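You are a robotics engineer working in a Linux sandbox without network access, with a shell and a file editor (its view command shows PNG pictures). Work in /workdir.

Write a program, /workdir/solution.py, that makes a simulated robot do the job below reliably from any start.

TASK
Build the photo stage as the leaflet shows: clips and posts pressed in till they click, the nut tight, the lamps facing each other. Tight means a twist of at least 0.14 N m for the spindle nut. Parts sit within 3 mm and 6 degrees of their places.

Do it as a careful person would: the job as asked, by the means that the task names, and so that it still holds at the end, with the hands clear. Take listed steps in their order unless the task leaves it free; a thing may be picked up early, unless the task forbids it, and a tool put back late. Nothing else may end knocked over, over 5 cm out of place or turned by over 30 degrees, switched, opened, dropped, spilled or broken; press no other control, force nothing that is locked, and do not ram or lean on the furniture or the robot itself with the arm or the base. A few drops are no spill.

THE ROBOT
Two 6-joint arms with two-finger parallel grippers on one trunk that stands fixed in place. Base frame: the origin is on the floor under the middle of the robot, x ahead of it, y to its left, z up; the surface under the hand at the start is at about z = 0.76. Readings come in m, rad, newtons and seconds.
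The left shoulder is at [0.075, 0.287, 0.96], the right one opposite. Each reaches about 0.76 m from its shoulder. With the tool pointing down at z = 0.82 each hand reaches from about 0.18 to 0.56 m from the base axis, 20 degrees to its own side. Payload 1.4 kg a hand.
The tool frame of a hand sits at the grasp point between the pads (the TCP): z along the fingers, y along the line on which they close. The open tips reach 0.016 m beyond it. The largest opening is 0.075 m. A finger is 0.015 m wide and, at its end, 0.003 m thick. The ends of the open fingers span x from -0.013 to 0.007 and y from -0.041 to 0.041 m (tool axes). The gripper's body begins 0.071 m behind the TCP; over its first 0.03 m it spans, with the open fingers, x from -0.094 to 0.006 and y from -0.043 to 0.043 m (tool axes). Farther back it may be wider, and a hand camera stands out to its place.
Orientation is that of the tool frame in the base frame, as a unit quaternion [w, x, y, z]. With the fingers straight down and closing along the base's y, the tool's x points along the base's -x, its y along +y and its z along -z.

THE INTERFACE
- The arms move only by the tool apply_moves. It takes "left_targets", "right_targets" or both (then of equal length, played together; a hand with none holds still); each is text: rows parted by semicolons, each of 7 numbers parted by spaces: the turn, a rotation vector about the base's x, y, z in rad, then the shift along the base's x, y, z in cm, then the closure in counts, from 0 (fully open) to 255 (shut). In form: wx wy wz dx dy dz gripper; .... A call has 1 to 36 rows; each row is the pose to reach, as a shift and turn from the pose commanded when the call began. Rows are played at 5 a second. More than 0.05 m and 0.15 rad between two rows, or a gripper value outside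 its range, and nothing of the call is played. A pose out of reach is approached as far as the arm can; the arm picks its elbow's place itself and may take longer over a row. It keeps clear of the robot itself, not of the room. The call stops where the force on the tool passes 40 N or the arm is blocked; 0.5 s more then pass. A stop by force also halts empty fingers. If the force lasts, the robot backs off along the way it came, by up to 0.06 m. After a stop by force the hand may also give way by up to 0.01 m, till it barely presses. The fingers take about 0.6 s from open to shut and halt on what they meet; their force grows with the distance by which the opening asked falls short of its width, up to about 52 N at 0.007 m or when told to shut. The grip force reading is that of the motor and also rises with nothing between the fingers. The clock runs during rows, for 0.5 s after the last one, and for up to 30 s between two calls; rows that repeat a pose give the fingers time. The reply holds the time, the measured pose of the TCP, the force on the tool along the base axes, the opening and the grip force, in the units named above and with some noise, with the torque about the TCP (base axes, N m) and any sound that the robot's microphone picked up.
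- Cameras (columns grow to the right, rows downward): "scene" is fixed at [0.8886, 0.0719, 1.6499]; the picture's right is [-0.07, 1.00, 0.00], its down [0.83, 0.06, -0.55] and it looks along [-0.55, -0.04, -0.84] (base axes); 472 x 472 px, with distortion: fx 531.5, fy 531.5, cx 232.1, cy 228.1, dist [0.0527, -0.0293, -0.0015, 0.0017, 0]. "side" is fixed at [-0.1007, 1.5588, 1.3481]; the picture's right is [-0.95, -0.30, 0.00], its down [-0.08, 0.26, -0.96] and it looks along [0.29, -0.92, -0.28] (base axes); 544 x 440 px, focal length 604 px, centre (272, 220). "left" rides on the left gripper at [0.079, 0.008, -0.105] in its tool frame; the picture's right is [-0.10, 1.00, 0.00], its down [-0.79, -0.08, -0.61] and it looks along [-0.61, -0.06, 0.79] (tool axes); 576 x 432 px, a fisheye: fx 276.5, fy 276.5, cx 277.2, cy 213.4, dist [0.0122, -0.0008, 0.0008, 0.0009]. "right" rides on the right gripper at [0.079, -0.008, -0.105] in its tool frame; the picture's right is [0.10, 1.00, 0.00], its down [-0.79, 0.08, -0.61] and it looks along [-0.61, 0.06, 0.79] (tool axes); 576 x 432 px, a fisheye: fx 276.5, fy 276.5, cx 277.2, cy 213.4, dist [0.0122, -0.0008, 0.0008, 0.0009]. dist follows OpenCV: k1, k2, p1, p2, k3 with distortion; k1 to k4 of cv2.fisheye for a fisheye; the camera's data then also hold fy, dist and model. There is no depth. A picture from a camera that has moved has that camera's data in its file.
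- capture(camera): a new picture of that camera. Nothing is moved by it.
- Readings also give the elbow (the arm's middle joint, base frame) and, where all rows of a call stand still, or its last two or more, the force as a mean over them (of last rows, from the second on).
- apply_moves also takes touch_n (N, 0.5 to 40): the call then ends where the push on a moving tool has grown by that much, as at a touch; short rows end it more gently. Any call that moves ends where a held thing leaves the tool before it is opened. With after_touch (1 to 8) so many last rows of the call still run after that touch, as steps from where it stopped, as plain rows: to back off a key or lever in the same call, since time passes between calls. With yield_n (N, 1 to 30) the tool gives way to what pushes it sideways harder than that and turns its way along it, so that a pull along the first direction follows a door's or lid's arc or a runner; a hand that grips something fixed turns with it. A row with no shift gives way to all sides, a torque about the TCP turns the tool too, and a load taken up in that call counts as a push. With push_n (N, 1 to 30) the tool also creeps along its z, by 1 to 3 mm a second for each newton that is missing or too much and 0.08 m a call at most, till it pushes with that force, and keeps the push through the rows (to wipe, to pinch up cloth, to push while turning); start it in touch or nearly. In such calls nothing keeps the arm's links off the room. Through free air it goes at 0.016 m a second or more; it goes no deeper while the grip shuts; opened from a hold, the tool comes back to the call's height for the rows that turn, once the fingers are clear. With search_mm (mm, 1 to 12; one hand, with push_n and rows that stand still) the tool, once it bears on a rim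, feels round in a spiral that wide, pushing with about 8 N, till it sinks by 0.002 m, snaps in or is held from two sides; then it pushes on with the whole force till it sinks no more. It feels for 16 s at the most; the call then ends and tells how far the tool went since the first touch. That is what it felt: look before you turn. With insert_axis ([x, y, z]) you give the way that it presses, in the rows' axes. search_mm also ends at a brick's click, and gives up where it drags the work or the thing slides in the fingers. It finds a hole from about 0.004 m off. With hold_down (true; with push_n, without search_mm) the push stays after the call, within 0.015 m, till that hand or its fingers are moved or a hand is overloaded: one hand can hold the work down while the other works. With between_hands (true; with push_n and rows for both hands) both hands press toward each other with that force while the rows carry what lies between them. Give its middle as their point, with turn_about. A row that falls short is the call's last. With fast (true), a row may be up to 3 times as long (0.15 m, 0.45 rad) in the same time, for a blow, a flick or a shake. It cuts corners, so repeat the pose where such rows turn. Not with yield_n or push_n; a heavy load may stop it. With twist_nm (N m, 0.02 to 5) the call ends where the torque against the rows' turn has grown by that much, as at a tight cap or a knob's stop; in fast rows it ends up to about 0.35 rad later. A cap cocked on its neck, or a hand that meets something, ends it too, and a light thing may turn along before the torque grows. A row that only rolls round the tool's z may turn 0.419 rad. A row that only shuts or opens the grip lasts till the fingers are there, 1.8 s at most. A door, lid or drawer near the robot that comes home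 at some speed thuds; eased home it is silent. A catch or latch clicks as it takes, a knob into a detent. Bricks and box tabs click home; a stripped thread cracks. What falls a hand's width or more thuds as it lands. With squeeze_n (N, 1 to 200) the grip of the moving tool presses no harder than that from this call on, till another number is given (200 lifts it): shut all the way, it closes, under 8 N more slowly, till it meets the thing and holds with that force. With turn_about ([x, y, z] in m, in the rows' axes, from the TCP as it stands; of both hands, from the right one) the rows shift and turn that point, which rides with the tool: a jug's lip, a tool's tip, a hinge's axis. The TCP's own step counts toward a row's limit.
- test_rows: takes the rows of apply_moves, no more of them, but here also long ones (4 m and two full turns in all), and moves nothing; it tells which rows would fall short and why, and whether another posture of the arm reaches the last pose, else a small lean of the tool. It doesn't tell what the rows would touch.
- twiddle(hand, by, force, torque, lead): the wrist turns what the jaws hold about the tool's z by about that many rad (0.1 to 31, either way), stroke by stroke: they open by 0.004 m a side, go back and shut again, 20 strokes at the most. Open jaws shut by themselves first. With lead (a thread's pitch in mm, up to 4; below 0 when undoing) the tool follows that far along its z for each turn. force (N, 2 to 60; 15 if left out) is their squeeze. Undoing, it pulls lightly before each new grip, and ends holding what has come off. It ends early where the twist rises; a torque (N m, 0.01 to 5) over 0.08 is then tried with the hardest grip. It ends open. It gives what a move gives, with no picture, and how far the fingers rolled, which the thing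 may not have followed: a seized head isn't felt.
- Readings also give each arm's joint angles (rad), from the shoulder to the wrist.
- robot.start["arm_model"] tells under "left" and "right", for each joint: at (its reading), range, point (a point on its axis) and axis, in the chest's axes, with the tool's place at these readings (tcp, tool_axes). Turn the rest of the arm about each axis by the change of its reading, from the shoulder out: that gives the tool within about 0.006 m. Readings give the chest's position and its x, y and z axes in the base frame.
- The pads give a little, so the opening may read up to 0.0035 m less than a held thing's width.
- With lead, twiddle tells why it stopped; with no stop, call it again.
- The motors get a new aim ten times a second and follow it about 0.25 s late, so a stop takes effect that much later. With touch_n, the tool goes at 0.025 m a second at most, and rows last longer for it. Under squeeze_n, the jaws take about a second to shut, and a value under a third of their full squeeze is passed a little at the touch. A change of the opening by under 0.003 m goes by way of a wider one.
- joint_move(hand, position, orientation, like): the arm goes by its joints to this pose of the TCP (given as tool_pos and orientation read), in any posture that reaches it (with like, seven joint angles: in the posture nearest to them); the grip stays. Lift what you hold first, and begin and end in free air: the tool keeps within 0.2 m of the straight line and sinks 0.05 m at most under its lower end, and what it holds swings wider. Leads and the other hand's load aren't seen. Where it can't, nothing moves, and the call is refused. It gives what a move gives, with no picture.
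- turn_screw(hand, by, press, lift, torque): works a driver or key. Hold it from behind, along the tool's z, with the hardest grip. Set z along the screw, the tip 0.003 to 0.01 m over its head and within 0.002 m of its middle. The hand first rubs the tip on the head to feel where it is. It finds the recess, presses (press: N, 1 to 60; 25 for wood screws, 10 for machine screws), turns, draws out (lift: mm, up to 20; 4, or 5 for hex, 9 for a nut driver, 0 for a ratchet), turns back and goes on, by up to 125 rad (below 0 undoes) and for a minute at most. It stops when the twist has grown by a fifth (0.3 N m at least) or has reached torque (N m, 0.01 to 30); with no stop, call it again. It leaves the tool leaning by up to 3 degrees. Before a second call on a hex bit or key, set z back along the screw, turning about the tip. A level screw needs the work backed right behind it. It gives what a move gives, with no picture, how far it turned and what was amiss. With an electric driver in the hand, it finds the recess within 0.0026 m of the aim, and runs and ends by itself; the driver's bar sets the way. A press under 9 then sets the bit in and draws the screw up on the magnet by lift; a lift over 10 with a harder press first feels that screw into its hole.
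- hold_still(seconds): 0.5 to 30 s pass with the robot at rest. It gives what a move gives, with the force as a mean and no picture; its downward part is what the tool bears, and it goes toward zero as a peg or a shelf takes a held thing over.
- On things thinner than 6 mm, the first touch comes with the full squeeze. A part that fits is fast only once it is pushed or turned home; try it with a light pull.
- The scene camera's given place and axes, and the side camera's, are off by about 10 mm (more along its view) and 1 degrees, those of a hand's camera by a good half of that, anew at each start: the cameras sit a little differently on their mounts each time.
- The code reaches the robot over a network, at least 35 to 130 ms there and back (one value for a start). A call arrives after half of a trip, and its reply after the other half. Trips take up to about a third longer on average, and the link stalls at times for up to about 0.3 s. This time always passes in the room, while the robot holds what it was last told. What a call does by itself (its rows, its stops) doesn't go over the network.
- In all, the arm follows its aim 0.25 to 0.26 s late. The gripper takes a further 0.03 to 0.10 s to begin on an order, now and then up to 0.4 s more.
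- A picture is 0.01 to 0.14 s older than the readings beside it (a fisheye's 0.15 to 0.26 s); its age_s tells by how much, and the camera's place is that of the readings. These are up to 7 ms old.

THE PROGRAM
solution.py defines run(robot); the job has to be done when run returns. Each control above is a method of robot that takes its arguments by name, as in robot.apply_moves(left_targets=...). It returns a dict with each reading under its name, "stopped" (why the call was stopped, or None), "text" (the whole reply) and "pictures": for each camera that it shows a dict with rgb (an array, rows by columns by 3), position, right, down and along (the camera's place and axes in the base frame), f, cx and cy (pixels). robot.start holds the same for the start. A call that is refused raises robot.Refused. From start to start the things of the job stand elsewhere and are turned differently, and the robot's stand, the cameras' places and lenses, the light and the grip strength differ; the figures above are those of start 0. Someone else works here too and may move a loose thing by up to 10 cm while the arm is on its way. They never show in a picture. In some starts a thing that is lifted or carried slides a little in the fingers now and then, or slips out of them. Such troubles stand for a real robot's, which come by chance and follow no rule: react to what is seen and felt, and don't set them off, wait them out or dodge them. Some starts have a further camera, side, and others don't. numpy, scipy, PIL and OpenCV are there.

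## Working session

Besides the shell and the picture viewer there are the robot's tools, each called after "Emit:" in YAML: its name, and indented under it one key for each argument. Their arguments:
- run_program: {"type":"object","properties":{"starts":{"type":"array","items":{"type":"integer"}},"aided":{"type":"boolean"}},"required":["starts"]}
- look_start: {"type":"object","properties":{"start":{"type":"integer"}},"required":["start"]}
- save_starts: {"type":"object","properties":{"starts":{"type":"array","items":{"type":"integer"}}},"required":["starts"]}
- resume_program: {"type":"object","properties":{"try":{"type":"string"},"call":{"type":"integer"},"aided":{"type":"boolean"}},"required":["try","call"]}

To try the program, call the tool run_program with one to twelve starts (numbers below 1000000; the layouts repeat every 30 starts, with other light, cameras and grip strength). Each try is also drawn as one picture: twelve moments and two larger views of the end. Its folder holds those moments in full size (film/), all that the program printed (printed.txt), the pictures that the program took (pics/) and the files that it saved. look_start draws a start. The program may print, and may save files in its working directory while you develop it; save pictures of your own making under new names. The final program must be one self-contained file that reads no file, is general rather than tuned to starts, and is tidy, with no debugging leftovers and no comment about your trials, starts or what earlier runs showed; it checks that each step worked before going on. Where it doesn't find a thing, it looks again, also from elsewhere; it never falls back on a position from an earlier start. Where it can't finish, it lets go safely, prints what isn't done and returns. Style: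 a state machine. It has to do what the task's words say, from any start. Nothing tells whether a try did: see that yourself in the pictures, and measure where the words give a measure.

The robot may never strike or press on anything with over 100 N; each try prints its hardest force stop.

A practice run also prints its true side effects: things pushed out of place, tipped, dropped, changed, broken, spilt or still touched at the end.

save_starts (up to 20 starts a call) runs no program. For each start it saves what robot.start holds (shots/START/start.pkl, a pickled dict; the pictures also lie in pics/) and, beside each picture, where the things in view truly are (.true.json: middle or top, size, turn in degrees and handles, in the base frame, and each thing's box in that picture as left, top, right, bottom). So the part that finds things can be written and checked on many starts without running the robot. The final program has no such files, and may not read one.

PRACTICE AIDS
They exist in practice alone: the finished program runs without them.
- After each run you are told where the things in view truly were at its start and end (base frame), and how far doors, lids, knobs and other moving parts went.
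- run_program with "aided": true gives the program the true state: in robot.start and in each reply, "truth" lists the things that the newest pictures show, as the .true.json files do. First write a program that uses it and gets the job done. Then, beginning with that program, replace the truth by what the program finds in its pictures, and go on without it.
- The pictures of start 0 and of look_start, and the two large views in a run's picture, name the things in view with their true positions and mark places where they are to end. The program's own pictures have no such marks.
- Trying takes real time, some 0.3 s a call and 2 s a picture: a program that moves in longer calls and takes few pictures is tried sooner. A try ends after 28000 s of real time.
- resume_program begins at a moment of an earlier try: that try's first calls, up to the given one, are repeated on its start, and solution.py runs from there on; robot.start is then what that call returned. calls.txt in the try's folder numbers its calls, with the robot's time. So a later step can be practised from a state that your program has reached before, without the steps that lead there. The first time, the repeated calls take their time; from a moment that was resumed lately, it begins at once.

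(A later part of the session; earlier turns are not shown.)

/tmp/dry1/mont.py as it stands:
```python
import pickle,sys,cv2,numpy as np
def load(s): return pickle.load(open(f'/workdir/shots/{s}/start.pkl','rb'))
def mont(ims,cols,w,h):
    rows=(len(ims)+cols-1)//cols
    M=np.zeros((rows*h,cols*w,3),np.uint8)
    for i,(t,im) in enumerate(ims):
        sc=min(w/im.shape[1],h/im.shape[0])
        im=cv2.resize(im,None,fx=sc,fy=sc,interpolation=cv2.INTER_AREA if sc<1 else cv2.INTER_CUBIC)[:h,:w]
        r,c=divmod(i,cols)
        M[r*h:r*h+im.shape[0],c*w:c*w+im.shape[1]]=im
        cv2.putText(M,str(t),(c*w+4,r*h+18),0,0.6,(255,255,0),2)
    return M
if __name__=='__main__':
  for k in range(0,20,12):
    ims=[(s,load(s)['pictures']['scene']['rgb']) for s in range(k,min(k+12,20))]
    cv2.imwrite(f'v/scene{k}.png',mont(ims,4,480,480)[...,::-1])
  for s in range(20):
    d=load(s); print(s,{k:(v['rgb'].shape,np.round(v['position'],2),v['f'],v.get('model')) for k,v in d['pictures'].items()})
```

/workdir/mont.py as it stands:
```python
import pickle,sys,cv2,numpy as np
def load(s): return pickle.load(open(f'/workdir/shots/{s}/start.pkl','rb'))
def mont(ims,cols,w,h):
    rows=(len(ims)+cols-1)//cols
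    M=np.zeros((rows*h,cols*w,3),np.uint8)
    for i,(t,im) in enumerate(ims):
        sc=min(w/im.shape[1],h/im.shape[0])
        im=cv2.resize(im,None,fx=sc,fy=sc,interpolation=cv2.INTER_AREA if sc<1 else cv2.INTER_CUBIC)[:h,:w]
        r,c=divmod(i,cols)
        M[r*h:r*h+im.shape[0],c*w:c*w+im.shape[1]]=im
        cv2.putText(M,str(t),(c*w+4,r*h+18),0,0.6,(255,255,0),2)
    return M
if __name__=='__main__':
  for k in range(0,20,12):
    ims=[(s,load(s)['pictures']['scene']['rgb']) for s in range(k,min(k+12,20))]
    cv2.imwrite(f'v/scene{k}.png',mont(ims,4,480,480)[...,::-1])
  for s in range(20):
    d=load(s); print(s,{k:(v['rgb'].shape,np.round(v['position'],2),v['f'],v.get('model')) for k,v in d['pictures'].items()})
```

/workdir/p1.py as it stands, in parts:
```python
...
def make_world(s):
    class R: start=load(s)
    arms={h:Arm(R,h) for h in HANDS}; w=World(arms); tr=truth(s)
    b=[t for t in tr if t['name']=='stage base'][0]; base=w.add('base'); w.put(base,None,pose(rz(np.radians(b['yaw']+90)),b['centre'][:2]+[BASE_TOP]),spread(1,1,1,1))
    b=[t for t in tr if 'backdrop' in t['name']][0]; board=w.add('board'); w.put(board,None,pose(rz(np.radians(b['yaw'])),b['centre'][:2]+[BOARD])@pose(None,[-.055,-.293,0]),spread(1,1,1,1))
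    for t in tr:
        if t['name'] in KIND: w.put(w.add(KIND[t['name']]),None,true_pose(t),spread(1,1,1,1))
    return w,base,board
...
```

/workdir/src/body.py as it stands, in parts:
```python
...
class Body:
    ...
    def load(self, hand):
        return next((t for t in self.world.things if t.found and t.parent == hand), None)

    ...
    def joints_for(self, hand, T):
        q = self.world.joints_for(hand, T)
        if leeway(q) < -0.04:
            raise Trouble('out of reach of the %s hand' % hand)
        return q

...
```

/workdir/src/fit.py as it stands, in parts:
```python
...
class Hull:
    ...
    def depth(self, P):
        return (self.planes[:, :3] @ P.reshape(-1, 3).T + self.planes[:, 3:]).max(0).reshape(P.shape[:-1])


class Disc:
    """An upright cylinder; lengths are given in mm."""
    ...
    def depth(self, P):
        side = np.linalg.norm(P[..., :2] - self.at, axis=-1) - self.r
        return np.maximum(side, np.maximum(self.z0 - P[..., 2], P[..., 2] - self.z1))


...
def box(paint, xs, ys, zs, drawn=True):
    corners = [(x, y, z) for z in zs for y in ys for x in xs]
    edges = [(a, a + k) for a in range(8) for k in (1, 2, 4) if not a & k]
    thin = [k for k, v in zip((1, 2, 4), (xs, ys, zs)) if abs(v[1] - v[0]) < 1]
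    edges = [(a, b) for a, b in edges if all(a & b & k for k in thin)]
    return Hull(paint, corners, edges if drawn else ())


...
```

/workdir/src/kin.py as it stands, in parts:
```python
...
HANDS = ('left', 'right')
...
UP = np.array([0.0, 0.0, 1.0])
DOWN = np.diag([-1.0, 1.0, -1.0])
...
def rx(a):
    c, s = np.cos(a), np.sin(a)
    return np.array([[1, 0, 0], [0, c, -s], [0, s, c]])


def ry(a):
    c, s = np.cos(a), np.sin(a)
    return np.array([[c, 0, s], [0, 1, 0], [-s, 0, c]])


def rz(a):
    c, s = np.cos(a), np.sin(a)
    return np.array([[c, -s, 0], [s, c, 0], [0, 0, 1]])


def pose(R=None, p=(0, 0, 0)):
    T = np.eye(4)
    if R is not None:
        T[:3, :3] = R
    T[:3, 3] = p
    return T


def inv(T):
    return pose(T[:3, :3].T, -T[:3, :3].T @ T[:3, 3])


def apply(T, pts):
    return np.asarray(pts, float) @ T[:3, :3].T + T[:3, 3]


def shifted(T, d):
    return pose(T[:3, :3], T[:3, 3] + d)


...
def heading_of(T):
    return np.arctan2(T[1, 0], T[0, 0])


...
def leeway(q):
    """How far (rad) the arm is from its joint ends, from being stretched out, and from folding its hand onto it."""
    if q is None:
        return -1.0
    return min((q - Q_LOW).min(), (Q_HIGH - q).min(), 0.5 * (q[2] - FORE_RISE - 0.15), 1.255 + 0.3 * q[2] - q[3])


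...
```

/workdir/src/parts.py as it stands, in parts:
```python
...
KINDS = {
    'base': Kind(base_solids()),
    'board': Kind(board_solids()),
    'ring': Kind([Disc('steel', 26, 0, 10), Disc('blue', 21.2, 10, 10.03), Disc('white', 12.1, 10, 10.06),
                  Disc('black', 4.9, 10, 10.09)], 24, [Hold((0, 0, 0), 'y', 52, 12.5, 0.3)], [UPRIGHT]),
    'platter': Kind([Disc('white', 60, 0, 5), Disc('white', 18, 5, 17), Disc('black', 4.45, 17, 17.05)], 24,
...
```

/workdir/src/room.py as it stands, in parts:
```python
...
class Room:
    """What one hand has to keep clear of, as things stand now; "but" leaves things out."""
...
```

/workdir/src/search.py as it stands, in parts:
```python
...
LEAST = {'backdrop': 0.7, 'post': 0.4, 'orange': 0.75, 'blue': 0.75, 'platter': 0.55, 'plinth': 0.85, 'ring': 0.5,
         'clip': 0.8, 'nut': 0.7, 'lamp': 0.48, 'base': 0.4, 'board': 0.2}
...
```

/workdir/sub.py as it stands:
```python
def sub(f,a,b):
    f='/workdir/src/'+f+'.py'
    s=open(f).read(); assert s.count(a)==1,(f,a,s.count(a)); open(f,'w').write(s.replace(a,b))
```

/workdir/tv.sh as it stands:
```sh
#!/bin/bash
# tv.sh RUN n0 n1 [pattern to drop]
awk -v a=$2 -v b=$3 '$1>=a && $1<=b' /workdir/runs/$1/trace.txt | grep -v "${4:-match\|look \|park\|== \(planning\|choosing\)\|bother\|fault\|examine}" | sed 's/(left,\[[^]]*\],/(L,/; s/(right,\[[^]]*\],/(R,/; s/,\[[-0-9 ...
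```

```bash
cd /workdir && cat tm.py; grep -B4 "TROUBLE the .* is not where" runs/012_start{2,3,5}/trace.txt | cut -c1-140; python - <<'E'
import pickle,numpy as np
for run,a in(('012_start22',810),('012_start0',905)):
  L=pickle.load(open(f'/workdir/runs/{run}/log.pkl','rb'))
  for e in L:
    if e['name']=='capture' and e['n']>a: print(e['n'],e['kw'],[(t['centre'],t['yaw'],t['tilt'],t['foot_top_z']) for t in e['reply']['truth'] if 'backdrop' in t['name']])
E
grep "match backdrop" runs/012_start22/trace.txt | awk '$1>820 && $1<930' | cut -c1-120
```

```text
import pickle,sys,numpy as np
L=pickle.load(open(f'/workdir/runs/{sys.argv[1]}/log.pkl','rb')); t=0
for e in L:
    if e['name']=='note': continue
    t1=e['reply'].get('time',t)
    if int(sys.argv[2])<=e['n']<=int(sys.argv[3]):
        if e['name']=='apply_moves':
            h=[k for k in e['kw'] if 'targets' in k][0]; R=np.array([r.split() for r in e['kw'][h].split(';')],float)
            d=np.diff(np.vstack([np.zeros(6),R[:,:6]]),axis=0)
            print(e['n'],h[:5],len(R),'rows dt %.2f extra %.2f'%(t1-t,t1-t-.2*len(R)-.5),'grip',int(R[-1,6]),'w %.1f'%(1000*e['reply'][h[:-8]+'_width']),'maxstep %.3f %.2f'%(np.linalg.norm(d[:,:3],axis=1).max(),np.linalg.norm(d[:,3:],axis=1).max()),{k:v for k,v in e['kw'].items() if k!=h})
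        else: print(e['n'],e['name'],'%.2f'%(t1-t))
    t=t1
runs/012_start2/trace.txt-154 332   look left pic 33
runs/012_start2/trace.txt-154 332     match nut  q 0.01 n 1 s 0.02 [ 0.  -0.  -0.2] [-3.7  0.8  0.1]
runs/012_start2/trace.txt-154 332     match nut loose q 0.01 n 2 s 0.02 [ 0.  -0.1 -0.1] [-3.8  0.9  0.1]
runs/012_start2/trace.txt-154 332 [149] grip (nut,Opt(left 0.12 w26 z[-0.028  -0.0209 -0.9994] at [ 0.3265 -0.0053  0.7654])) RAISED Lost('t
runs/012_start2/trace.txt:154 332 TROUBLE the nut is not where it was
--
runs/012_start3/trace.txt-81 207   look left pic 23
runs/012_start3/trace.txt-81 207     match ring  q 0.40 n 138 s 0.25 [ 0.1  0.3 -0.7] [  8.8 -10.7  -0.3]
runs/012_start3/trace.txt-81 207     match ring loose q 0.40 n 142 s 0.25 [-0.9  1.  -0.3] [  6.4 -10.5   1.6]
runs/012_start3/trace.txt-81 207 [77] grip (ring,Opt(left 0.27 w52 z[ 0.5123  0.1353 -0.848 ] at [0.6349 0.1671 0.76  ])) RAISED Lost('the r
runs/012_start3/trace.txt:81 207 TROUBLE the ring is not where it was
--
runs/012_start5/trace.txt-959 1851   look left pic 80
runs/012_start5/trace.txt-959 1851     match lamp  q 0.44 n 116 s 0.28 [-0.7 -0.1  3.4] [-2.  -1.9 -0.9]
runs/012_start5/trace.txt-959 1851     match lamp loose q 0.43 n 112 s 0.27 [ 2.5  0.5 -3.8] [-4.4  0.8 -0.7]
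runs/012_start5/trace.txt-959 1851 [955] grip (lamp,Opt(left 0.28 w46 z[ 0.4201  0.5572 -0.7163] at [0.6422 0.4914 0.7665])) RAISED Lost('th
runs/012_start5/trace.txt:959 1851 TROUBLE the lamp is not where it was
813 {'camera': 'right'} [([0.537, 0.341, 0.826], 0.0, 4, [0.766, 0.886])]
817 {'camera': 'left'} [([0.537, 0.341, 0.826], 0.0, 4, [0.766, 0.886])]
832 {'camera': 'left'} [([0.603, 0.077, 0.901], -91.0, 8, [0.831, 0.971])]
854 {'camera': 'left'} [([0.596, 0.082, 0.868], -91.0, 10, [0.794, 0.942])]
856 {'camera': 'right'} [([0.596, 0.082, 0.868], -91.0, 10, [0.794, 0.942])]
860 {'camera': 'left'} [([0.384, 0.01, 1.055], -84.0, 43, [1.004, 1.105])]
863 {'camera': 'right'} [([0.383, 0.01, 1.054], -84.0, 42, [1.004, 1.105])]
866 {'camera': 'right'} [([0.382, 0.01, 1.054], -84.0, 42, [1.004, 1.104])]
877 {'camera': 'right'} [([0.598, 0.077, 0.895], -91.0, 2, [0.832, 0.958])]
890 {'camera': 'right'} [([0.598, 0.06, 0.887], -90.0, 6, [0.82, 0.955])]
892 {'camera': 'left'} [([0.598, 0.06, 0.887], -90.0, 6, [0.82, 0.955])]
924 {'camera': 'right'} [([0.597, 0.071, 0.885], -91.0, 1, [0.825, 0.946])]
926 {'camera': 'left'} [([0.597, 0.071, 0.885], -91.0, 1, [0.825, 0.946])]
949 {'camera': 'right'} [([0.598, 0.069, 0.854], -91.0, 0, [0.794, 0.914])]
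951 {'camera': 'left'} [([0.598, 0.069, 0.854], -91.0, 0, [0.794, 0.914])]
958 {'camera': 'right'} [([0.597, 0.071, 0.855], -91.0, 1, [0.794, 0.915])]
960 {'camera': 'left'} [([0.597, 0.071, 0.855], -91.0, 1, [0.794, 0.915])]
966 {'camera': 'right'} [([0.598, 0.07, 0.855], -91.0, 1, [0.794, 0.916])]
968 {'camera': 'left'} [([0.598, 0.07, 0.855], -91.0, 1, [0.794, 0.917])]
976 {'camera': 'right'} [([0.597, 0.069, 0.856], -91.0, 1, [0.795, 0.917])]
978 {'camera': 'left'} [([0.597, 0.069, 0.856], -91.0, 1, [0.795, 0.917])]
987 {'camera': 'right'} [([0.598, 0.07, 0.854], -91.0, 0, [0.794, 0.914])]
992 {'camera': 'right'} [([0.598, 0.07, 0.854], -91.0, 0, [0.794, 0.914])]
996 {'camera': 'left'} [([0.598, 0.07, 0.854], -91.0, 0, [0.794, 0.914])]
999 {'camera': 'left'} [([0.598, 0.07, 0.854], -91.0, 0, [0.794, 0.914])]
1002 {'camera': 'left'} [([0.598, 0.07, 0.854], -91.0, 0, [0.794, 0.914])]
912 {'camera': 'left'} [([0.559, 0.051, 0.876], -90.0, 1, [0.815, 0.937])]
914 {'camera': 'right'} [([0.559, 0.051, 0.876], -90.0, 1, [0.815, 0.937])]
946 {'camera': 'left'} [([0.557, 0.051, 0.869], -90.0, 1, [0.807, 0.931])]
948 {'camera': 'right'} [([0.557, 0.051, 0.869], -90.0, 1, [0.807, 0.931])]
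1002 {'camera': 'left'} [([0.558, 0.051, 0.855], -90.0, 1, [0.794, 0.916])]
1004 {'camera': 'right'} [([0.558, 0.051, 0.855], -90.0, 1, [0.794, 0.916])]
1008 {'camera': 'left'} [([0.558, 0.05, 0.854], -90.0, 0, [0.794, 0.914])]
1010 {'camera': 'right'} [([0.558, 0.05, 0.854], -90.0, 0, [0.794, 0.914])]
1015 {'camera': 'left'} [([0.558, 0.05, 0.854], -90.0, 0, [0.794, 0.914])]
1019 {'camera': 'right'} [([0.558, 0.05, 0.854], -90.0, 0, [0.794, 0.914])]
1023 {'camera': 'left'} [([0.558, 0.05, 0.854], -90.0, 0, [0.794, 0.914])]
1027 {'camera': 'right'} [([0.558, 0.05, 0.854], -90.0, 0, [0.794, 0.914])]
1031 {'camera': 'left'} [([0.558, 0.05, 0.854], -90.0, 0, [0.794, 0.914])]
832 1692       match backdrop  q 0.70 n 102 s 0.73 [-0.9  0.8  0.2] [-1.3 -1.7 -2. ]
832 1692       match backdrop loose q 0.77 n 105 s 0.87 [-0.4  0.7  0.1] [ -0.7  -0.1 -11.3]
854 1723       match backdrop  q 0.76 n 109 s 0.75 [ 1.1  0.3 -0.9] [-1.8  3.1 -2.8]
854 1723       match backdrop loose q 0.83 n 116 s 0.79 [ 3.9 -0.1 -0.2] [-0.1  8.1 -6.6]
856 1725       match backdrop  q 1.00 n 229 s 1.39 [ 9.7 -1.   1.1] [ 3.8 18.9 -1. ]
856 1725       match backdrop loose q 0.99 n 228 s 1.39 [ 9.7 -0.9  1.1] [ 3.8 18.9 -1. ]
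860 1743     match backdrop  q 0.85 n 123 s 1.11 [-1.5 -0.3 -0.9] [ 1.  -5.   0.7]
860 1743     match backdrop loose q 0.84 n 121 s 1.10 [-2.2 -0.3 -1.5] [ 0.6 -6.4  1.1]
863 1752     match backdrop  q 0.72 n 122 s 0.83 [-0.6 -0.3 -0.2] [-2.5  0.5  1.6]
863 1752     match backdrop loose q 0.77 n 141 s 0.85 [1.5 0.3 0.9] [-4.   4.9  2.9]
866 1755     match backdrop  q 0.51 n 63 s 0.79 [-0.2 -0.1 -0.2] [-0.6 -0.7  1.3]
866 1755     match backdrop loose q 0.70 n 122 s 0.86 [ 0.5 -0.2 -0.1] [-2.2  1.9  3. ]
877 1776       match backdrop  q 0.61 n 96 s 0.82 [5.5 0.1 0. ] [-0.2 12.8  3.8]
877 1776       match backdrop loose q 0.82 n 114 s 0.98 [ 7.3  0.6 -0.7] [-0.4 25.3  0.9]
890 1798       match backdrop  q 0.82 n 114 s 1.05 [-0.2  0.1  0.2] [-0.3 -0.9 -0.1]
890 1798       match backdrop loose q 0.85 n 115 s 1.05 [-3.1 -0.3 -0.4] [ 0.9 -3.8 -4.8]
892 1800       match backdrop  q 0.66 n 145 s 0.92 [-4.8 -0.7  0.5] [ 2.2 -3.6  1.7]
892 1800       match backdrop loose q 0.87 n 176 s 1.19 [-5.2 -1.1  0.2] [  2.1 -16.1   3.1]
924 1849       match backdrop  q 0.91 n 129 s 0.99 [1.7 0.6 0.2] [-1.3  6.7  1.6]
924 1849       match backdrop loose q 0.91 n 116 s 1.01 [ 6.3  1.2 -0.3] [-1.7 18.3  0.1]
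926 1851       match backdrop  q 0.90 n 199 s 1.19 [-1.7 -0.1 -0.3] [ 0.6 -5.9 -1.4]
926 1851       match backdrop loose q 0.91 n 198 s 1.19 [-1.6  0.1 -0.2] [ 0.6 -6.4 -1.5]
```

```bash
cd /workdir && for r in 0 2 3 4 5 22; do echo "--- $r"; grep "centre (\|insert (backdrop)" runs/012_start$r/trace.txt | tail -1 | cut -c1-140; python - <<E
import pickle,numpy as np,solution as S
L=pickle.load(open('/workdir/runs/012_start$r/log.pkl','rb'))
e=[e for e in L if e.get('kind')=='look'][-1]
th=e['things']; B=[t[4] for t in th if t[0]=='base'][0]
for t in th:
    if t[0] in('backdrop','lamp'):
        P=S.inv(B)@t[4]; print(t[0],(1000*P[:3,3]).round(1),'mid',(1000*S.apply(P,S.KINDS[t[0]].middle)).round(1),'yaw %.1f'%np.degrees(S.heading_of(P)),'z',P[:3,2].round(3))
E
done; grep -n "SOCKETS =\|SPINDLE =" src/parts.py; W=200 ./tv.sh 012_start5 1350 1400 "match\|look \|park\|== \(planning\|choosing\)\|bother\|mistaken"
```

```text
--- 0
1010 1884 [900] insert (backdrop) -> None | off deg [0.1 0.1 0.2] mm [-0.  -0.2  0.7]
lamp [-44.9 100.3  59.9] mid [-44.9 100.2  77.9] yaw -91.8 z [-0.003 -0.006  1.   ]
lamp [ -44.3 -118.1   78.2] mid [ -45.1 -100.1   78.2] yaw 5.9 z [-0.044  0.999  0.   ]
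backdrop [65.9 -0.   5.9] mid [66.  -1.  65.8] yaw -90.4 z [ 0.    -0.016  1.   ]
--- 2
820 1611 [774] insert (backdrop) -> None | off deg [ 0.1 -0.1 -0.1] mm [0.4 1.2 0.8]
lamp [ -45.1 -118.2   78.4] mid [ -45.2 -100.2   78.3] yaw -98.8 z [-0.005  1.    -0.005]
lamp [-44.6 100.8  59.7] mid [-44.5 101.   77.7] yaw -88.3 z [0.004 0.007 1.   ]
backdrop [65.8 -0.   6.2] mid [67.7 -0.8 66.2] yaw -90.0 z [ 0.032 -0.013  0.999]
--- 3
896 1665 [846] insert (backdrop) -> None | off deg [ 0.2 -0.3  0.1] mm [0.6 1.1 1.1]
lamp [-45.1  99.8  59.7] mid [-45.   99.7  77.7] yaw -90.3 z [ 0.004 -0.004  1.   ]
lamp [-45.  -99.5  59.5] mid [-45.  -99.5  77.5] yaw 90.2 z [-0.002  0.001  1.   ]
backdrop [65.6 -0.   6. ] mid [63.7 -0.3 65.9] yaw -90.4 z [-0.031 -0.005  1.   ]
--- 4
897 1724 [845] insert (backdrop) -> None | off deg [-0.1 -0.2  0.1] mm [0.1 0.5 0.7]
lamp [ -45.7 -117.8   78.7] mid [-45.3 -99.8  78.7] yaw 15.6 z [0.024 1.    0.001]
lamp [-44.8  99.7  60. ] mid [-44.8  99.7  78. ] yaw -90.7 z [-0.001 -0.     1.   ]
backdrop [65.7 -0.   4.9] mid [65.2 -0.  64.9] yaw -90.2 z [-0.008 -0.001  1.   ]
--- 5
1359 2520 [1304] insert (backdrop) -> None | off deg [ 0.1 -0.1 -0.3] mm [-0.4 -1.2  0.6]
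lamp [-45.2 -99.8  61.3] mid [-45.2 -99.8  79.3] yaw 91.8 z [-0.002  0.001  1.   ]
lamp [-44.8  99.2  59.9] mid [-44.7  98.9  77.9] yaw -90.0 z [ 0.004 -0.013  1.   ]
backdrop [66.  -0.6  5.7] mid [65.4 -0.6 65.7] yaw -90.0 z [-0.01  -0.001  1.   ]
--- 22
982 1921 [872] insert (backdrop) -> None | off deg [ 0.  -0.8 -0.4] mm [ 1.8 -0.   1.2]
lamp [ -44.6 -100.1   60.9] mid [ -44.6 -100.2   78.9] yaw 90.3 z [ 0.    -0.002  1.   ]
lamp [-44.8 100.3  59.8] mid [-44.8 100.3  77.8] yaw -91.5 z [-0.     0.001  1.   ]
backdrop [66.  -0.1  7.1] mid [65.4 -0.1 67.1] yaw -89.8 z [-0.009 -0.     1.   ]
36:SPINDLE = (-12, 0)
37:POST_SOCKETS = ((-45, 100), (-45, -100))
38:CLIP_SOCKETS = ((65.7, 55.9), (65.7, -55.9))
1354 2517 [1349] reach (L,0.0008) -> 0.001324 | [ 0.2 -0.1 -0.3] mm [ 0.2 -1. 0.5] 
1359 2520 [1355] sight (backdrop,(left,right)) -> None | [ 0.1 -0.1 -0.3] mm [-0.4 -1.2 0.6]
1359 2520 [1344] centre (backdrop,(left,right)) -> None 
1359 2520 [1304] insert (backdrop) -> None | [ 0.1 -0.1 -0.3] mm [-0.4 -1.2 0.6]
1362 2525 == verifying backdrop 
1364 2526 [1362] examine (backdrop,map) -> True 
1364 2526 [1364] fault (backdrop) -> None 
1364 2526 [1364] fault (backdrop) -> None 
1364 2526 == finishing backdrop 
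1364 2526 == checking None 
1372 2553 [1372] examine (plinth,(view#1368,view#1372)) -> True 
1372 2553 [1372] fault (plinth) -> None 
1372 2553 [1372] examine (left lamp,(view#1368,view#1372)) -> True 
1372 2553 [1372] fault (left lamp) -> turn 
1372 2553 [1372] examine (right lamp,(view#1368,view#1372)) -> True 
1372 2553 [1372] fault (right lamp) -> None 
1372 2553 [1372] examine (orange filter,(view#1368,view#1372)) -> True 
1372 2553 [1372] fault (orange filter) -> None 
1372 2553 [1372] examine (blue filter,(view#1368,view#1372)) -> True 
1372 2553 [1372] fault (blue filter) -> None 
1372 2553 [1372] examine (backdrop,(view#1368,view#1372)) -> True 
1372 2553 [1372] fault (backdrop) -> None 
1372 2553 == verifying left lamp 
1372 2553 [1372] examine (left lamp,map) -> False 
1378 2564 [1378] examine (left lamp,(view#1375,view#1378)) -> True 
1378 2564 [1378] fault (left lamp) -> turn 
1378 2564 == turning left lamp 
1383 2575 [1382] reach (left) -> 0.001045 | [-0.7 -0.7 -4.1] mm [-0.1 0.6 -0.5] 
1385 2578 [1383] close_on (lamp,left,Grasp) -> True width 45.6 of 46.0
1385 2578 [1378] grip (lamp,Opt(left 0.11 w46 z[ 0.0169 0.0712 -0.9973] at [0.3935 0.1447 0.8475])) -> True 
1389 2583 [1385] reach (L,0.001) -> 0.0009251 | [0.4 0.5 0.1] mm [-1.1 0.4 0. ] 
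1392 2588 [1378] turn_straight (left lamp) -> None 
1392 2588 == verifying left lamp 
1392 2588 [1392] examine (left lamp,map) -> False 
1398 2596 [1398] examine (left lamp,(view#1395,view#1398)) -> True 
1398 2596 [1398] fault (left lamp) -> None 
1398 2596 == finishing left lamp 
1398 2596 == checking None 
1398 2596 == leaving None 
```

```bash
cd /workdir && ls shots/24 shots/24/pics; python - <<'E'
import json,glob
f=sorted(glob.glob('/workdir/shots/24/pics/*scene.true.json'))[0]
d=json.load(open(f))
for t in (d if isinstance(d,list) else d.get('things',d)): print({k:v for k,v in t.items() if k in('name','centre','middle','yaw','tilt','size')})
E
cat p1.py; sed -n 125,167p src/parts.py
```

```text
shots/24:
pics
start.pkl

shots/24/pics:
000_left.json
000_left.png
000_left.true.json
000_right.json
000_right.png
000_right.true.json
000_scene.json
000_scene.png
000_scene.true.json
000_side.json
000_side.png
000_side.true.json
{'name': 'stage base', 'centre': [0.56, 0.006, 0.795], 'size': [0.24, 0.17, 0.059], 'yaw': -135.0, 'tilt': 0}
{'name': 'bearing ring', 'centre': [0.744, 0.109, 0.771], 'size': [0.052, 0.052, 0.01], 'yaw': -159.0, 'tilt': 0}
{'name': 'white platter', 'centre': [0.596, 0.288, 0.774], 'size': [0.12, 0.12, 0.017], 'yaw': -133.0, 'tilt': 0}
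{'name': 'red plinth', 'centre': [0.475, 0.146, 0.782], 'size': [0.054, 0.054, 0.033], 'yaw': 50.0, 'tilt': 0}
{'name': 'green backdrop', 'centre': [0.764, 0.216, 0.826], 'size': [0.17, 0.003, 0.12], 'yaw': -45.0, 'tilt': 2}
{'name': 'lamp head', 'centre': [0.378, 0.157, 0.782], 'size': [0.036, 0.046, 0.036], 'yaw': -145.0, 'tilt': 9}
{'name': 'orange filter', 'centre': [0.358, -0.161, 0.791], 'size': [0.01, 0.038, 0.051], 'yaw': -135.0, 'tilt': 2}
{'name': 'lamp head', 'centre': [0.243, -0.131, 0.784], 'size': [0.036, 0.046, 0.036], 'yaw': -146.0, 'tilt': 0}
{'name': 'blue filter', 'centre': [0.403, -0.116, 0.791], 'size': [0.01, 0.038, 0.051], 'yaw': -135.0, 'tilt': 3}
{'name': 'spindle nut', 'centre': [0.31, 0.096, 0.766], 'size': [0.026, 0.026, 0.012], 'yaw': 75.0, 'tilt': 0}
{'name': 'yellow card clip', 'centre': [0.486, -0.235, 0.777], 'size': [0.024, 0.02, 0.034], 'yaw': -179.0, 'tilt': 0}
{'name': 'yellow card clip', 'centre': [0.465, -0.304, 0.777], 'size': [0.024, 0.02, 0.034], 'yaw': 80.0, 'tilt': 0}
{'name': 'lamp post', 'centre': [0.475, -0.153, 0.811], 'size': [0.014, 0.014, 0.085], 'yaw': -135.0, 'tilt': 0}
{'name': 'lamp post', 'centre': [0.45, -0.178, 0.811], 'size': [0.014, 0.014, 0.085], 'yaw': -135.0, 'tilt': 0}
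{'name': 'left cross screw', 'centre': [0.221, -0.453, 0.777], 'size': [0.008, 0.008, 0.011], 'yaw': -129.0, 'tilt': 0}
{'name': 'right cross screw', 'centre': [0.206, -0.471, 0.777], 'size': [0.008, 0.008, 0.011], 'yaw': -129.0, 'tilt': 0}
"""planner on the true layouts"""
import os,time
os.environ['PARTS']='kin cam fit parts arm world find room plan seats'
from dev import *
import importlib.util
def truth(s):
    T={}
    for c in ['scene','left','right','side']:
        try: d=json.load(open(f'/workdir/shots/{s}/pics/000_{c}.true.json'))
        except: continue
        for t in d['things']: T[(t['name'],tuple(t['centre']))]=t
    return list(T.values())
KIND={'bearing ring':'ring','white platter':'platter','spindle nut':'nut','red plinth':'plinth','lamp post':'post','yellow card clip':'clip','lamp head':'lamp','orange filter':'orange','blue filter':'blue','green backdrop':'backdrop'}
def true_pose(t,k=0):
    n=KIND[t['name']];K=KINDS[n];yaw=np.radians(t['yaw'])
    if n=='clip' and t['tilt']>60:
        r=K.rests[2 if t['foot_top_z'][1]-t['foot_top_z'][0]>.0225 else 1]
        return pose(rz(yaw),t['centre'][:2]+[t['foot_top_z'][0]])@r
    return pose(rz(yaw),t['centre'][:2]+[max(t['foot_top_z'][0],BOARD if t['tilt']>3 else 0)])
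def make_world(s):
    class R: start=load(s)
    arms={h:Arm(R,h) for h in HANDS}; w=World(arms); tr=truth(s)
    b=[t for t in tr if t['name']=='stage base'][0]; base=w.add('base'); w.put(base,None,pose(rz(np.radians(b['yaw']+90)),b['centre'][:2]+[BASE_TOP]),spread(1,1,1,1))
    b=[t for t in tr if 'backdrop' in t['name']][0]; board=w.add('board'); w.put(board,None,pose(rz(np.radians(b['yaw'])),b['centre'][:2]+[BOARD])@pose(None,[-.055,-.293,0]),spread(1,1,1,1))
    for t in tr:
        if t['name'] in KIND: w.put(w.add(KIND[t['name']]),None,true_pose(t),spread(1,1,1,1))
    return w,base,board
def lean(o): return int(round(np.degrees(np.arccos(-(o.pose@o.grasp.T)[2,2]))))
if __name__=='__main__':
  for s in eval(sys.argv[1]):
    w,base,board=make_world(s); out=[]; t0=time.time()
    for st in leaflet_steps():
        c=[t for t in w.things if t.name==st.name and t.parent is None]; t1=time.time()
        if not c: out.append(st.name+' unseen'); st.thing=w.add(st.name); w.put(st.thing,st.host.thing if st.host else base,st.seat,spread(1,1,1,1)); continue
        host=st.host.thing if st.host else base; goal=w.pose(host)@st.seat
        th=st.thing=min(c,key=lambda t:np.linalg.norm(t.T[:3,3]-goal[:3,3])); g=None; txt=''
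        try:
            for i in range(6):
                p=Planner(w,th,board).plan(goal,st,g)
                if g is None: txt+=f'{p.take.hand[0].upper()}{lean(p.take)}'+'r'*p.take.grasp.rough+(f'({p.take.cost:.1f})' if p.take.cost>1.3 else '')
                if p.way=='seat': txt+=f'>{lean(p.then)}'+(f'({p.then.cost:.1f})' if p.then.cost>1.3 else ''); break
                if p.way=='board': txt+='_'; w.put(th,None,p.then.pose,spread(1,1,1,1)); g=None
                else: txt+='~'+p.then.hand[0].upper(); g=p.then.grasp; w.put(th,p.then.hand,inv(g.T),spread(1,1,1,1))
            else: txt+=' LOOP'
        except Trouble as e: txt+=' FAIL'
        out.append(st.name[:4]+':'+txt+('[%.0fs]'%(time.time()-t1) if time.time()-t1>8 else '')); w.put(th,host,st.seat,spread(1,1,1,1))
    print(s,' '.join(out),'%.0fs'%(time.time()-t0),flush=True)
        self.solids, self.holds, self.round, self.marks = solids, holds, turns > 4, marks
        self.turns = [pose(rz(2 * np.pi * i / turns)) for i in range(turns)]
        self.skin = skin(solids)
        self.middle = (self.skin.min(0) + self.skin.max(0)) / 2
        self.size = np.linalg.norm(self.skin - self.middle, axis=1).max()
        self.rests = [pose(R, -R @ self.middle * [1, 1, 0] - UP * (self.skin @ R[2]).min()) for R in rests]

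    def marking(self, view, T, others):
        """How well a picture bears out the marks at the pose T."""
        return sum(mark.evidence(view, T, view.hands + others + [(self.solids, T)]) for mark in self.marks)


UPRIGHT, ON_SIDE, ON_FACE, ON_HEAD = np.eye(3), rx(np.pi / 2), ry(np.pi / 2), rx(np.pi)
FILTER_HOLDS = [Hold((0, 0, 45), 'x', 9.66, 9), Hold((0, 0, 45), 'y', 37.4, 9, cost=0.3),
                Hold((0, 11, 45), 'x', 9.66, 10, cost=0.5), Hold((0, -11, 45), 'x', 9.66, 10, cost=0.5),
                Hold((0, 0, 14), 'y', 38.2, 14, cost=1.0)]
KINDS = {
    'base': Kind(base_solids()),
    'board': Kind(board_solids()),
    'ring': Kind([Disc('steel', 26, 0, 10), Disc('blue', 21.2, 10, 10.03), Disc('white', 12.1, 10, 10.06),
                  Disc('black', 4.9, 10, 10.09)], 24, [Hold((0, 0, 0), 'y', 52, 12.5, 0.3)], [UPRIGHT]),
    'platter': Kind([Disc('white', 60, 0, 5), Disc('white', 18, 5, 17), Disc('black', 4.45, 17, 17.05)], 24,
                    [Hold((0, 0, 0), 'y', 36, 12, 5.3)], [UPRIGHT]),
    'nut': Kind([Disc('brass', 13, 0, 12), Disc('bore', 4.5, 12, 12.05)], 24, [Hold((0, 0, 0), 'y', 26, 12, 0.3)],
                [UPRIGHT]),
    'plinth': Kind([Disc('red', 27, 0, 33), Disc('black', 18.4, -0.05, 0)], 24, [Hold((0, 0, 20), 'y', 54, 7)],
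                   [UPRIGHT, ON_HEAD]),
    'post': Kind([Disc('steel', 7, 13, 73.3), Disc('steel', 5, 0, 13), Disc('steel', 3.9, 73.3, 85)], 24,
                 [Hold((0, 0, 50), 'y', 14, 6), Hold((0, 0, 65), 'y', 14, 7, cost=0.2),
                  Hold((0, 0, 35), 'y', 14, 7, cost=0.1), Hold((0, 0, 43), 'y', 14, 14, cost=1.0)], [ON_FACE]),
    'clip': Kind(clip_solids(), 2,
                 [Hold((0, 0, 26), 'x', 24, 8), Hold((0, 0, 26), 'y', 20, 8, cost=0.2),
                  Hold((0, 0, 27), 'x', 24, 12, cost=0.4), Hold((0, 0, 27), 'y', 20, 12, cost=0.5),
                  Hold((0, 0, 16), 'x', 24, 12, cost=0.6), Hold((0, 0, 16), 'y', 20, 12, cost=0.6),
                  Hold((0, 0, 17), 'z', 34, 12, cost=0.9)], [UPRIGHT, ON_SIDE, ON_FACE, ON_HEAD]),
    'lamp': Kind(lamp_solids(), 1, [Hold((-2, 0, 21), 'y', 46, 6), Hold((-4, 0, 18), 'z', 36, 8, cost=1.0),
                                    Hold((0, 17, 22), 'x', 36, 7, cost=1.0), Hold((0, -17, 22), 'x', 36, 7, cost=1.0)],
                 [UPRIGHT, ON_SIDE, ON_SIDE.T, ON_FACE, ON_FACE.T, ON_HEAD], LAMP_MARKS),
    'orange': Kind(filter_solids('orange'), 2, FILTER_HOLDS, [ry(1.49)]),
    'blue': Kind(filter_solids('blue'), 2, FILTER_HOLDS, [ry(1.49)]),
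    'backdrop': Kind([box('green', (-85, 85), (-1.5, 1.5), (0, 120))], 2,
                     [Hold((x, 0, 103), 'y', 3, 4, cost=abs(x) / 100) for x in (0, -35, 35, -68, 68)]),
}
```

View /workdir/shots/24/pics/000_scene.png

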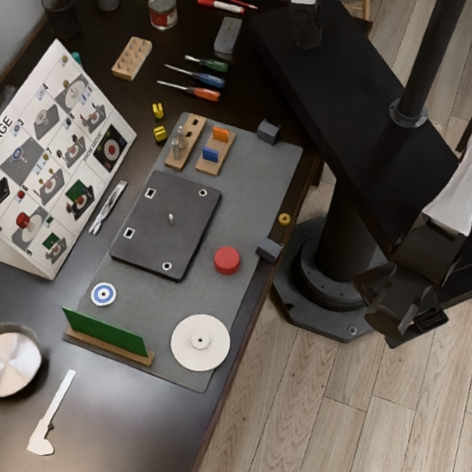

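```bash
cd /workdir && rm -rf src_bak3 && cp -r src src_bak3 && cat > ed.py <<'E'
from sub import sub
# stand
sub('room','''STAND = [box('black', (-90, 158), (-450, 450), (790, 860))] + [Disc('black', 48, 860, 1000, (60, y)) for y in (-300, 300)]
''','''# the robot's stand, with the berth that the arms keep round it
STAND = [box('black', (-90, 183), (-450, 450), (790, 885))]
STAND += [Disc('black', 48, 860, 1000, (60, y)) for y in (-300, 300)]
''')
# lamp
sub('search',"'lamp': 0.48","'lamp': 0.55")
sub('search',"match.score > 0.7 * LEAST[thing.name]","match.score > 0.63 * LEAST[thing.name]")
sub('search','''        """Sums up, picture by picture, which way round a lamp's marks show it; turns it so once that is clear."""
''','''        """Sums up, picture by picture, which way round a bare lamp's marks show it; turns it so once that is clear."""
        if any(t.parent is thing or t.parent in HANDS for t in self.world.things if t is not thing):
            return False
''')
# stretch
sub('plan','''        least = leeway(self.world.joints_for(hand, T, False))
        if least >= slack:
            least = min(least, 0.03 + leeway(self.world.joints_for(hand, shifted(T, rise * UP), False)))
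        return np.inf if least < slack else 4 * max(0, 0.25 - least) + (1 + T[2, 2])
''','''        q = self.world.joints_for(hand, T, False)
        least = leeway(q)
        if least >= slack:
            least = min(least, 0.03 + leeway(self.world.joints_for(hand, shifted(T, rise * UP), False)))
        return np.inf if least < slack else 4 * max(0, 0.25 - least) + 1.2 * max(0, BENT - q[2]) + (1 + T[2, 2])
''')
sub('plan','''LIFT = 0.045
''','''LIFT = 0.045
# with the elbow's angle under this, the arm can be set less and less finely
BENT = 1.15
''')
E
python ed.py; cat > q4.py <<'E'
import os
os.environ['PARTS']='kin cam fit parts arm world find room plan seats'
from p1 import *
w,base,board=make_world(24); th=[t for t in w.things if t.name=='ring'][0]; c=th.T[:3,3]
room=Room(w,'left',[th],False); res=[]
for heading in np.radians(np.arange(-60,10,3)):
  for lean in np.radians(np.arange(30,56,1.5)):
    for roll in np.radians([-6,0,6]):
      for up in (0.0005,0.004):
        R=rz(heading)@rx(roll)@ry(-lean)@DOWN
        T=pose(R,c-0.0125*R[:,2]); T[2,3]+=c[2]+up-apply(T,[(x,y,0.016) for x in(-.006,.0063) for y in (-.026,.026)])[:,2].min()
        q=w.joints_for('left',T,False)
        if q is None: continue
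        room.solids_=None
        balls=room.balls('left',q,T,0.062)[:-5]
        cl=[(s.depth(apply(into,balls[:,:3]))-balls[:,3]).min() for s,into in room.solids if s is not board.solids[0]]
        low=(balls[20:,2]-balls[20:,3]).min()-c[2]
        res.append((np.degrees(heading),np.degrees(lean),np.degrees(roll),up*1000,q[2],leeway(q),min(cl)*1000,low*1000))
res=np.array(res); np.set_printoptions(precision=2,suppress=True,linewidth=200)
for up in (.5,4):
 for roll in (-6,0,6):
  for lw in (0,0.05,0.1,0.15):
    m=res[(abs(res[:,3]-up)<.1)&(abs(res[:,2]-roll)<.1)&(res[:,5]>lw)&(res[:,7]>0)]
    if len(m): print(lw,m[m[:,6].argmax()])
E
./py q4.py; cat dev.py | head -30
```

```text
import pickle,sys,os,json,glob
for f in os.environ.get('PARTS','kin cam fit parts arm world find ground room plan seats body survey search skills fitter job').split():
    exec(open(f'/workdir/src/{f}.py').read())
from scipy.optimize import least_squares
from mont import mont,load
np.set_printoptions(precision=4,suppress=True,linewidth=170)
def draw(view,line,T,sc=3,box=None,gam=0.7,pad=25):
    uv,n=line.at(T); d,s=find_edges(line,T,2)
    if box is None:
        lo=np.maximum(uv.min(0)-pad,0).astype(int); hi=np.minimum(uv.max(0)+pad,[view.w,view.h]).astype(int)
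    else: lo=np.array(box[:2]);hi=lo+box[2:]
    im=(((view.rgb[lo[1]:hi[1],lo[0]:hi[0]]/255.)**gam)*255).astype(np.uint8)
    im=cv2.resize(im,None,fx=sc,fy=sc,interpolation=cv2.INTER_CUBIC)
    for p,dd,ss in zip(uv,d,s):
        c=(0,255,0) if ss>0.02 and abs(dd)<1 else (255,0,255)
        q=((p-lo+.5)*sc-.5)
        cv2.circle(im,tuple((q*16).astype(int)),16,c,-1,cv2.LINE_AA,4)
    return im
def save(name,ims,cols=4,w=480,h=360):
    cv2.imwrite(f'/workdir/v/{name}.png',mont([(t,np.ascontiguousarray(i)) for t,i in ims],cols,w,h)[...,::-1])
def paramfit(make,p,obs,sig,cov=None,iters=4,verbose=True):
    """obs: list of [view,cam,T,others]; poses refined in place"""
    p=np.array(p,float);p0=p.copy();sig=np.array(sig,float)*np.ones(len(p));cov=spread(1,1,2,2) if cov is None else cov
    for it in range(iters):
        H=np.diag(1/sig**2);g=(p0-p)/sig**2;S=make(p);Q=[]
        Sp=[make(p+np.eye(len(p))[a]*1e-3) for a in range(len(p))]
        for o in obs:
            v,cam,T,others=o[:4]
            m=fit(v,cam,S,o[4] if len(o)>4 else T,cov,others,start=T,search=False)
            if m.line is None: continue
```

```bash
cd /workdir && cat >> q4.py <<'E'
print(len(res), c)
print(res[np.argsort(-res[:,5])[:8]])
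print(res[np.argsort(-res[:,6])[:8]])
m=res[res[:,5]>0]; print(m[np.argsort(-np.minimum(m[:,6],m[:,7]))[:12]])
E
./py q4.py
```

```text
150 [0.74 0.11 0.77]
[[ -9.    55.5   -6.     4.     0.64   0.13 -21.67  -8.21]
 [-21.    55.5    6.     4.     0.64   0.13   6.72  -6.54]
 [ -9.    55.5   -6.     0.5    0.64   0.13 -21.67 -11.71]
 [-21.    55.5    6.     0.5    0.64   0.13   6.72 -10.04]
 [-24.    55.5    6.     4.     0.64   0.13  14.27  -6.54]
 [-24.    55.5    6.     0.5    0.64   0.13  12.62 -10.04]
 [-12.    55.5   -6.     4.     0.64   0.12 -14.83  -8.21]
 [-12.    55.5   -6.     0.5    0.64   0.12 -14.83 -11.71]]
[[-27.    55.5   -6.     0.5    0.42   0.01  21.54 -11.71]
 [-27.    55.5   -6.     4.     0.42   0.01  21.54  -8.21]
 [-27.    54.     0.     4.     0.38  -0.    19.62  -6.07]
 [-27.    55.5    0.     4.     0.55   0.08  18.25 -10.05]
 [-27.    52.5    6.     4.     0.32  -0.03  17.93   1.38]
 [-27.    54.     0.     0.5    0.38  -0.    17.14  -9.57]
 [-27.    55.5    0.     0.5    0.54   0.08  16.9  -13.55]
 [-27.    54.     6.     4.     0.52   0.07  16.6   -2.58]]
[[-33.    54.     6.     4.     0.45   0.03  10.6   -2.58]
 [-30.    54.     6.     4.     0.5    0.05  16.02  -2.58]
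 [-27.    54.     6.     4.     0.52   0.07  16.6   -2.58]
 [-24.    54.     6.     4.     0.54   0.07  13.91  -2.58]
 [-18.    54.     6.     4.     0.53   0.07  -1.03  -2.58]
 [-21.    54.     6.     4.     0.54   0.07   6.37  -2.58]
 [-21.    54.    -6.     4.     0.41   0.01   7.28  -4.25]
 [-18.    54.    -6.     4.     0.48   0.04  -0.14  -4.25]
 [-24.    54.     0.     4.     0.45   0.03  14.42  -6.07]
 [-18.    54.     0.     4.     0.51   0.06  -0.54  -6.07]
 [-21.    54.     0.     4.     0.49   0.05   6.86  -6.07]
 [-18.    54.     6.     0.5    0.53   0.07  -1.03  -6.08]]
```

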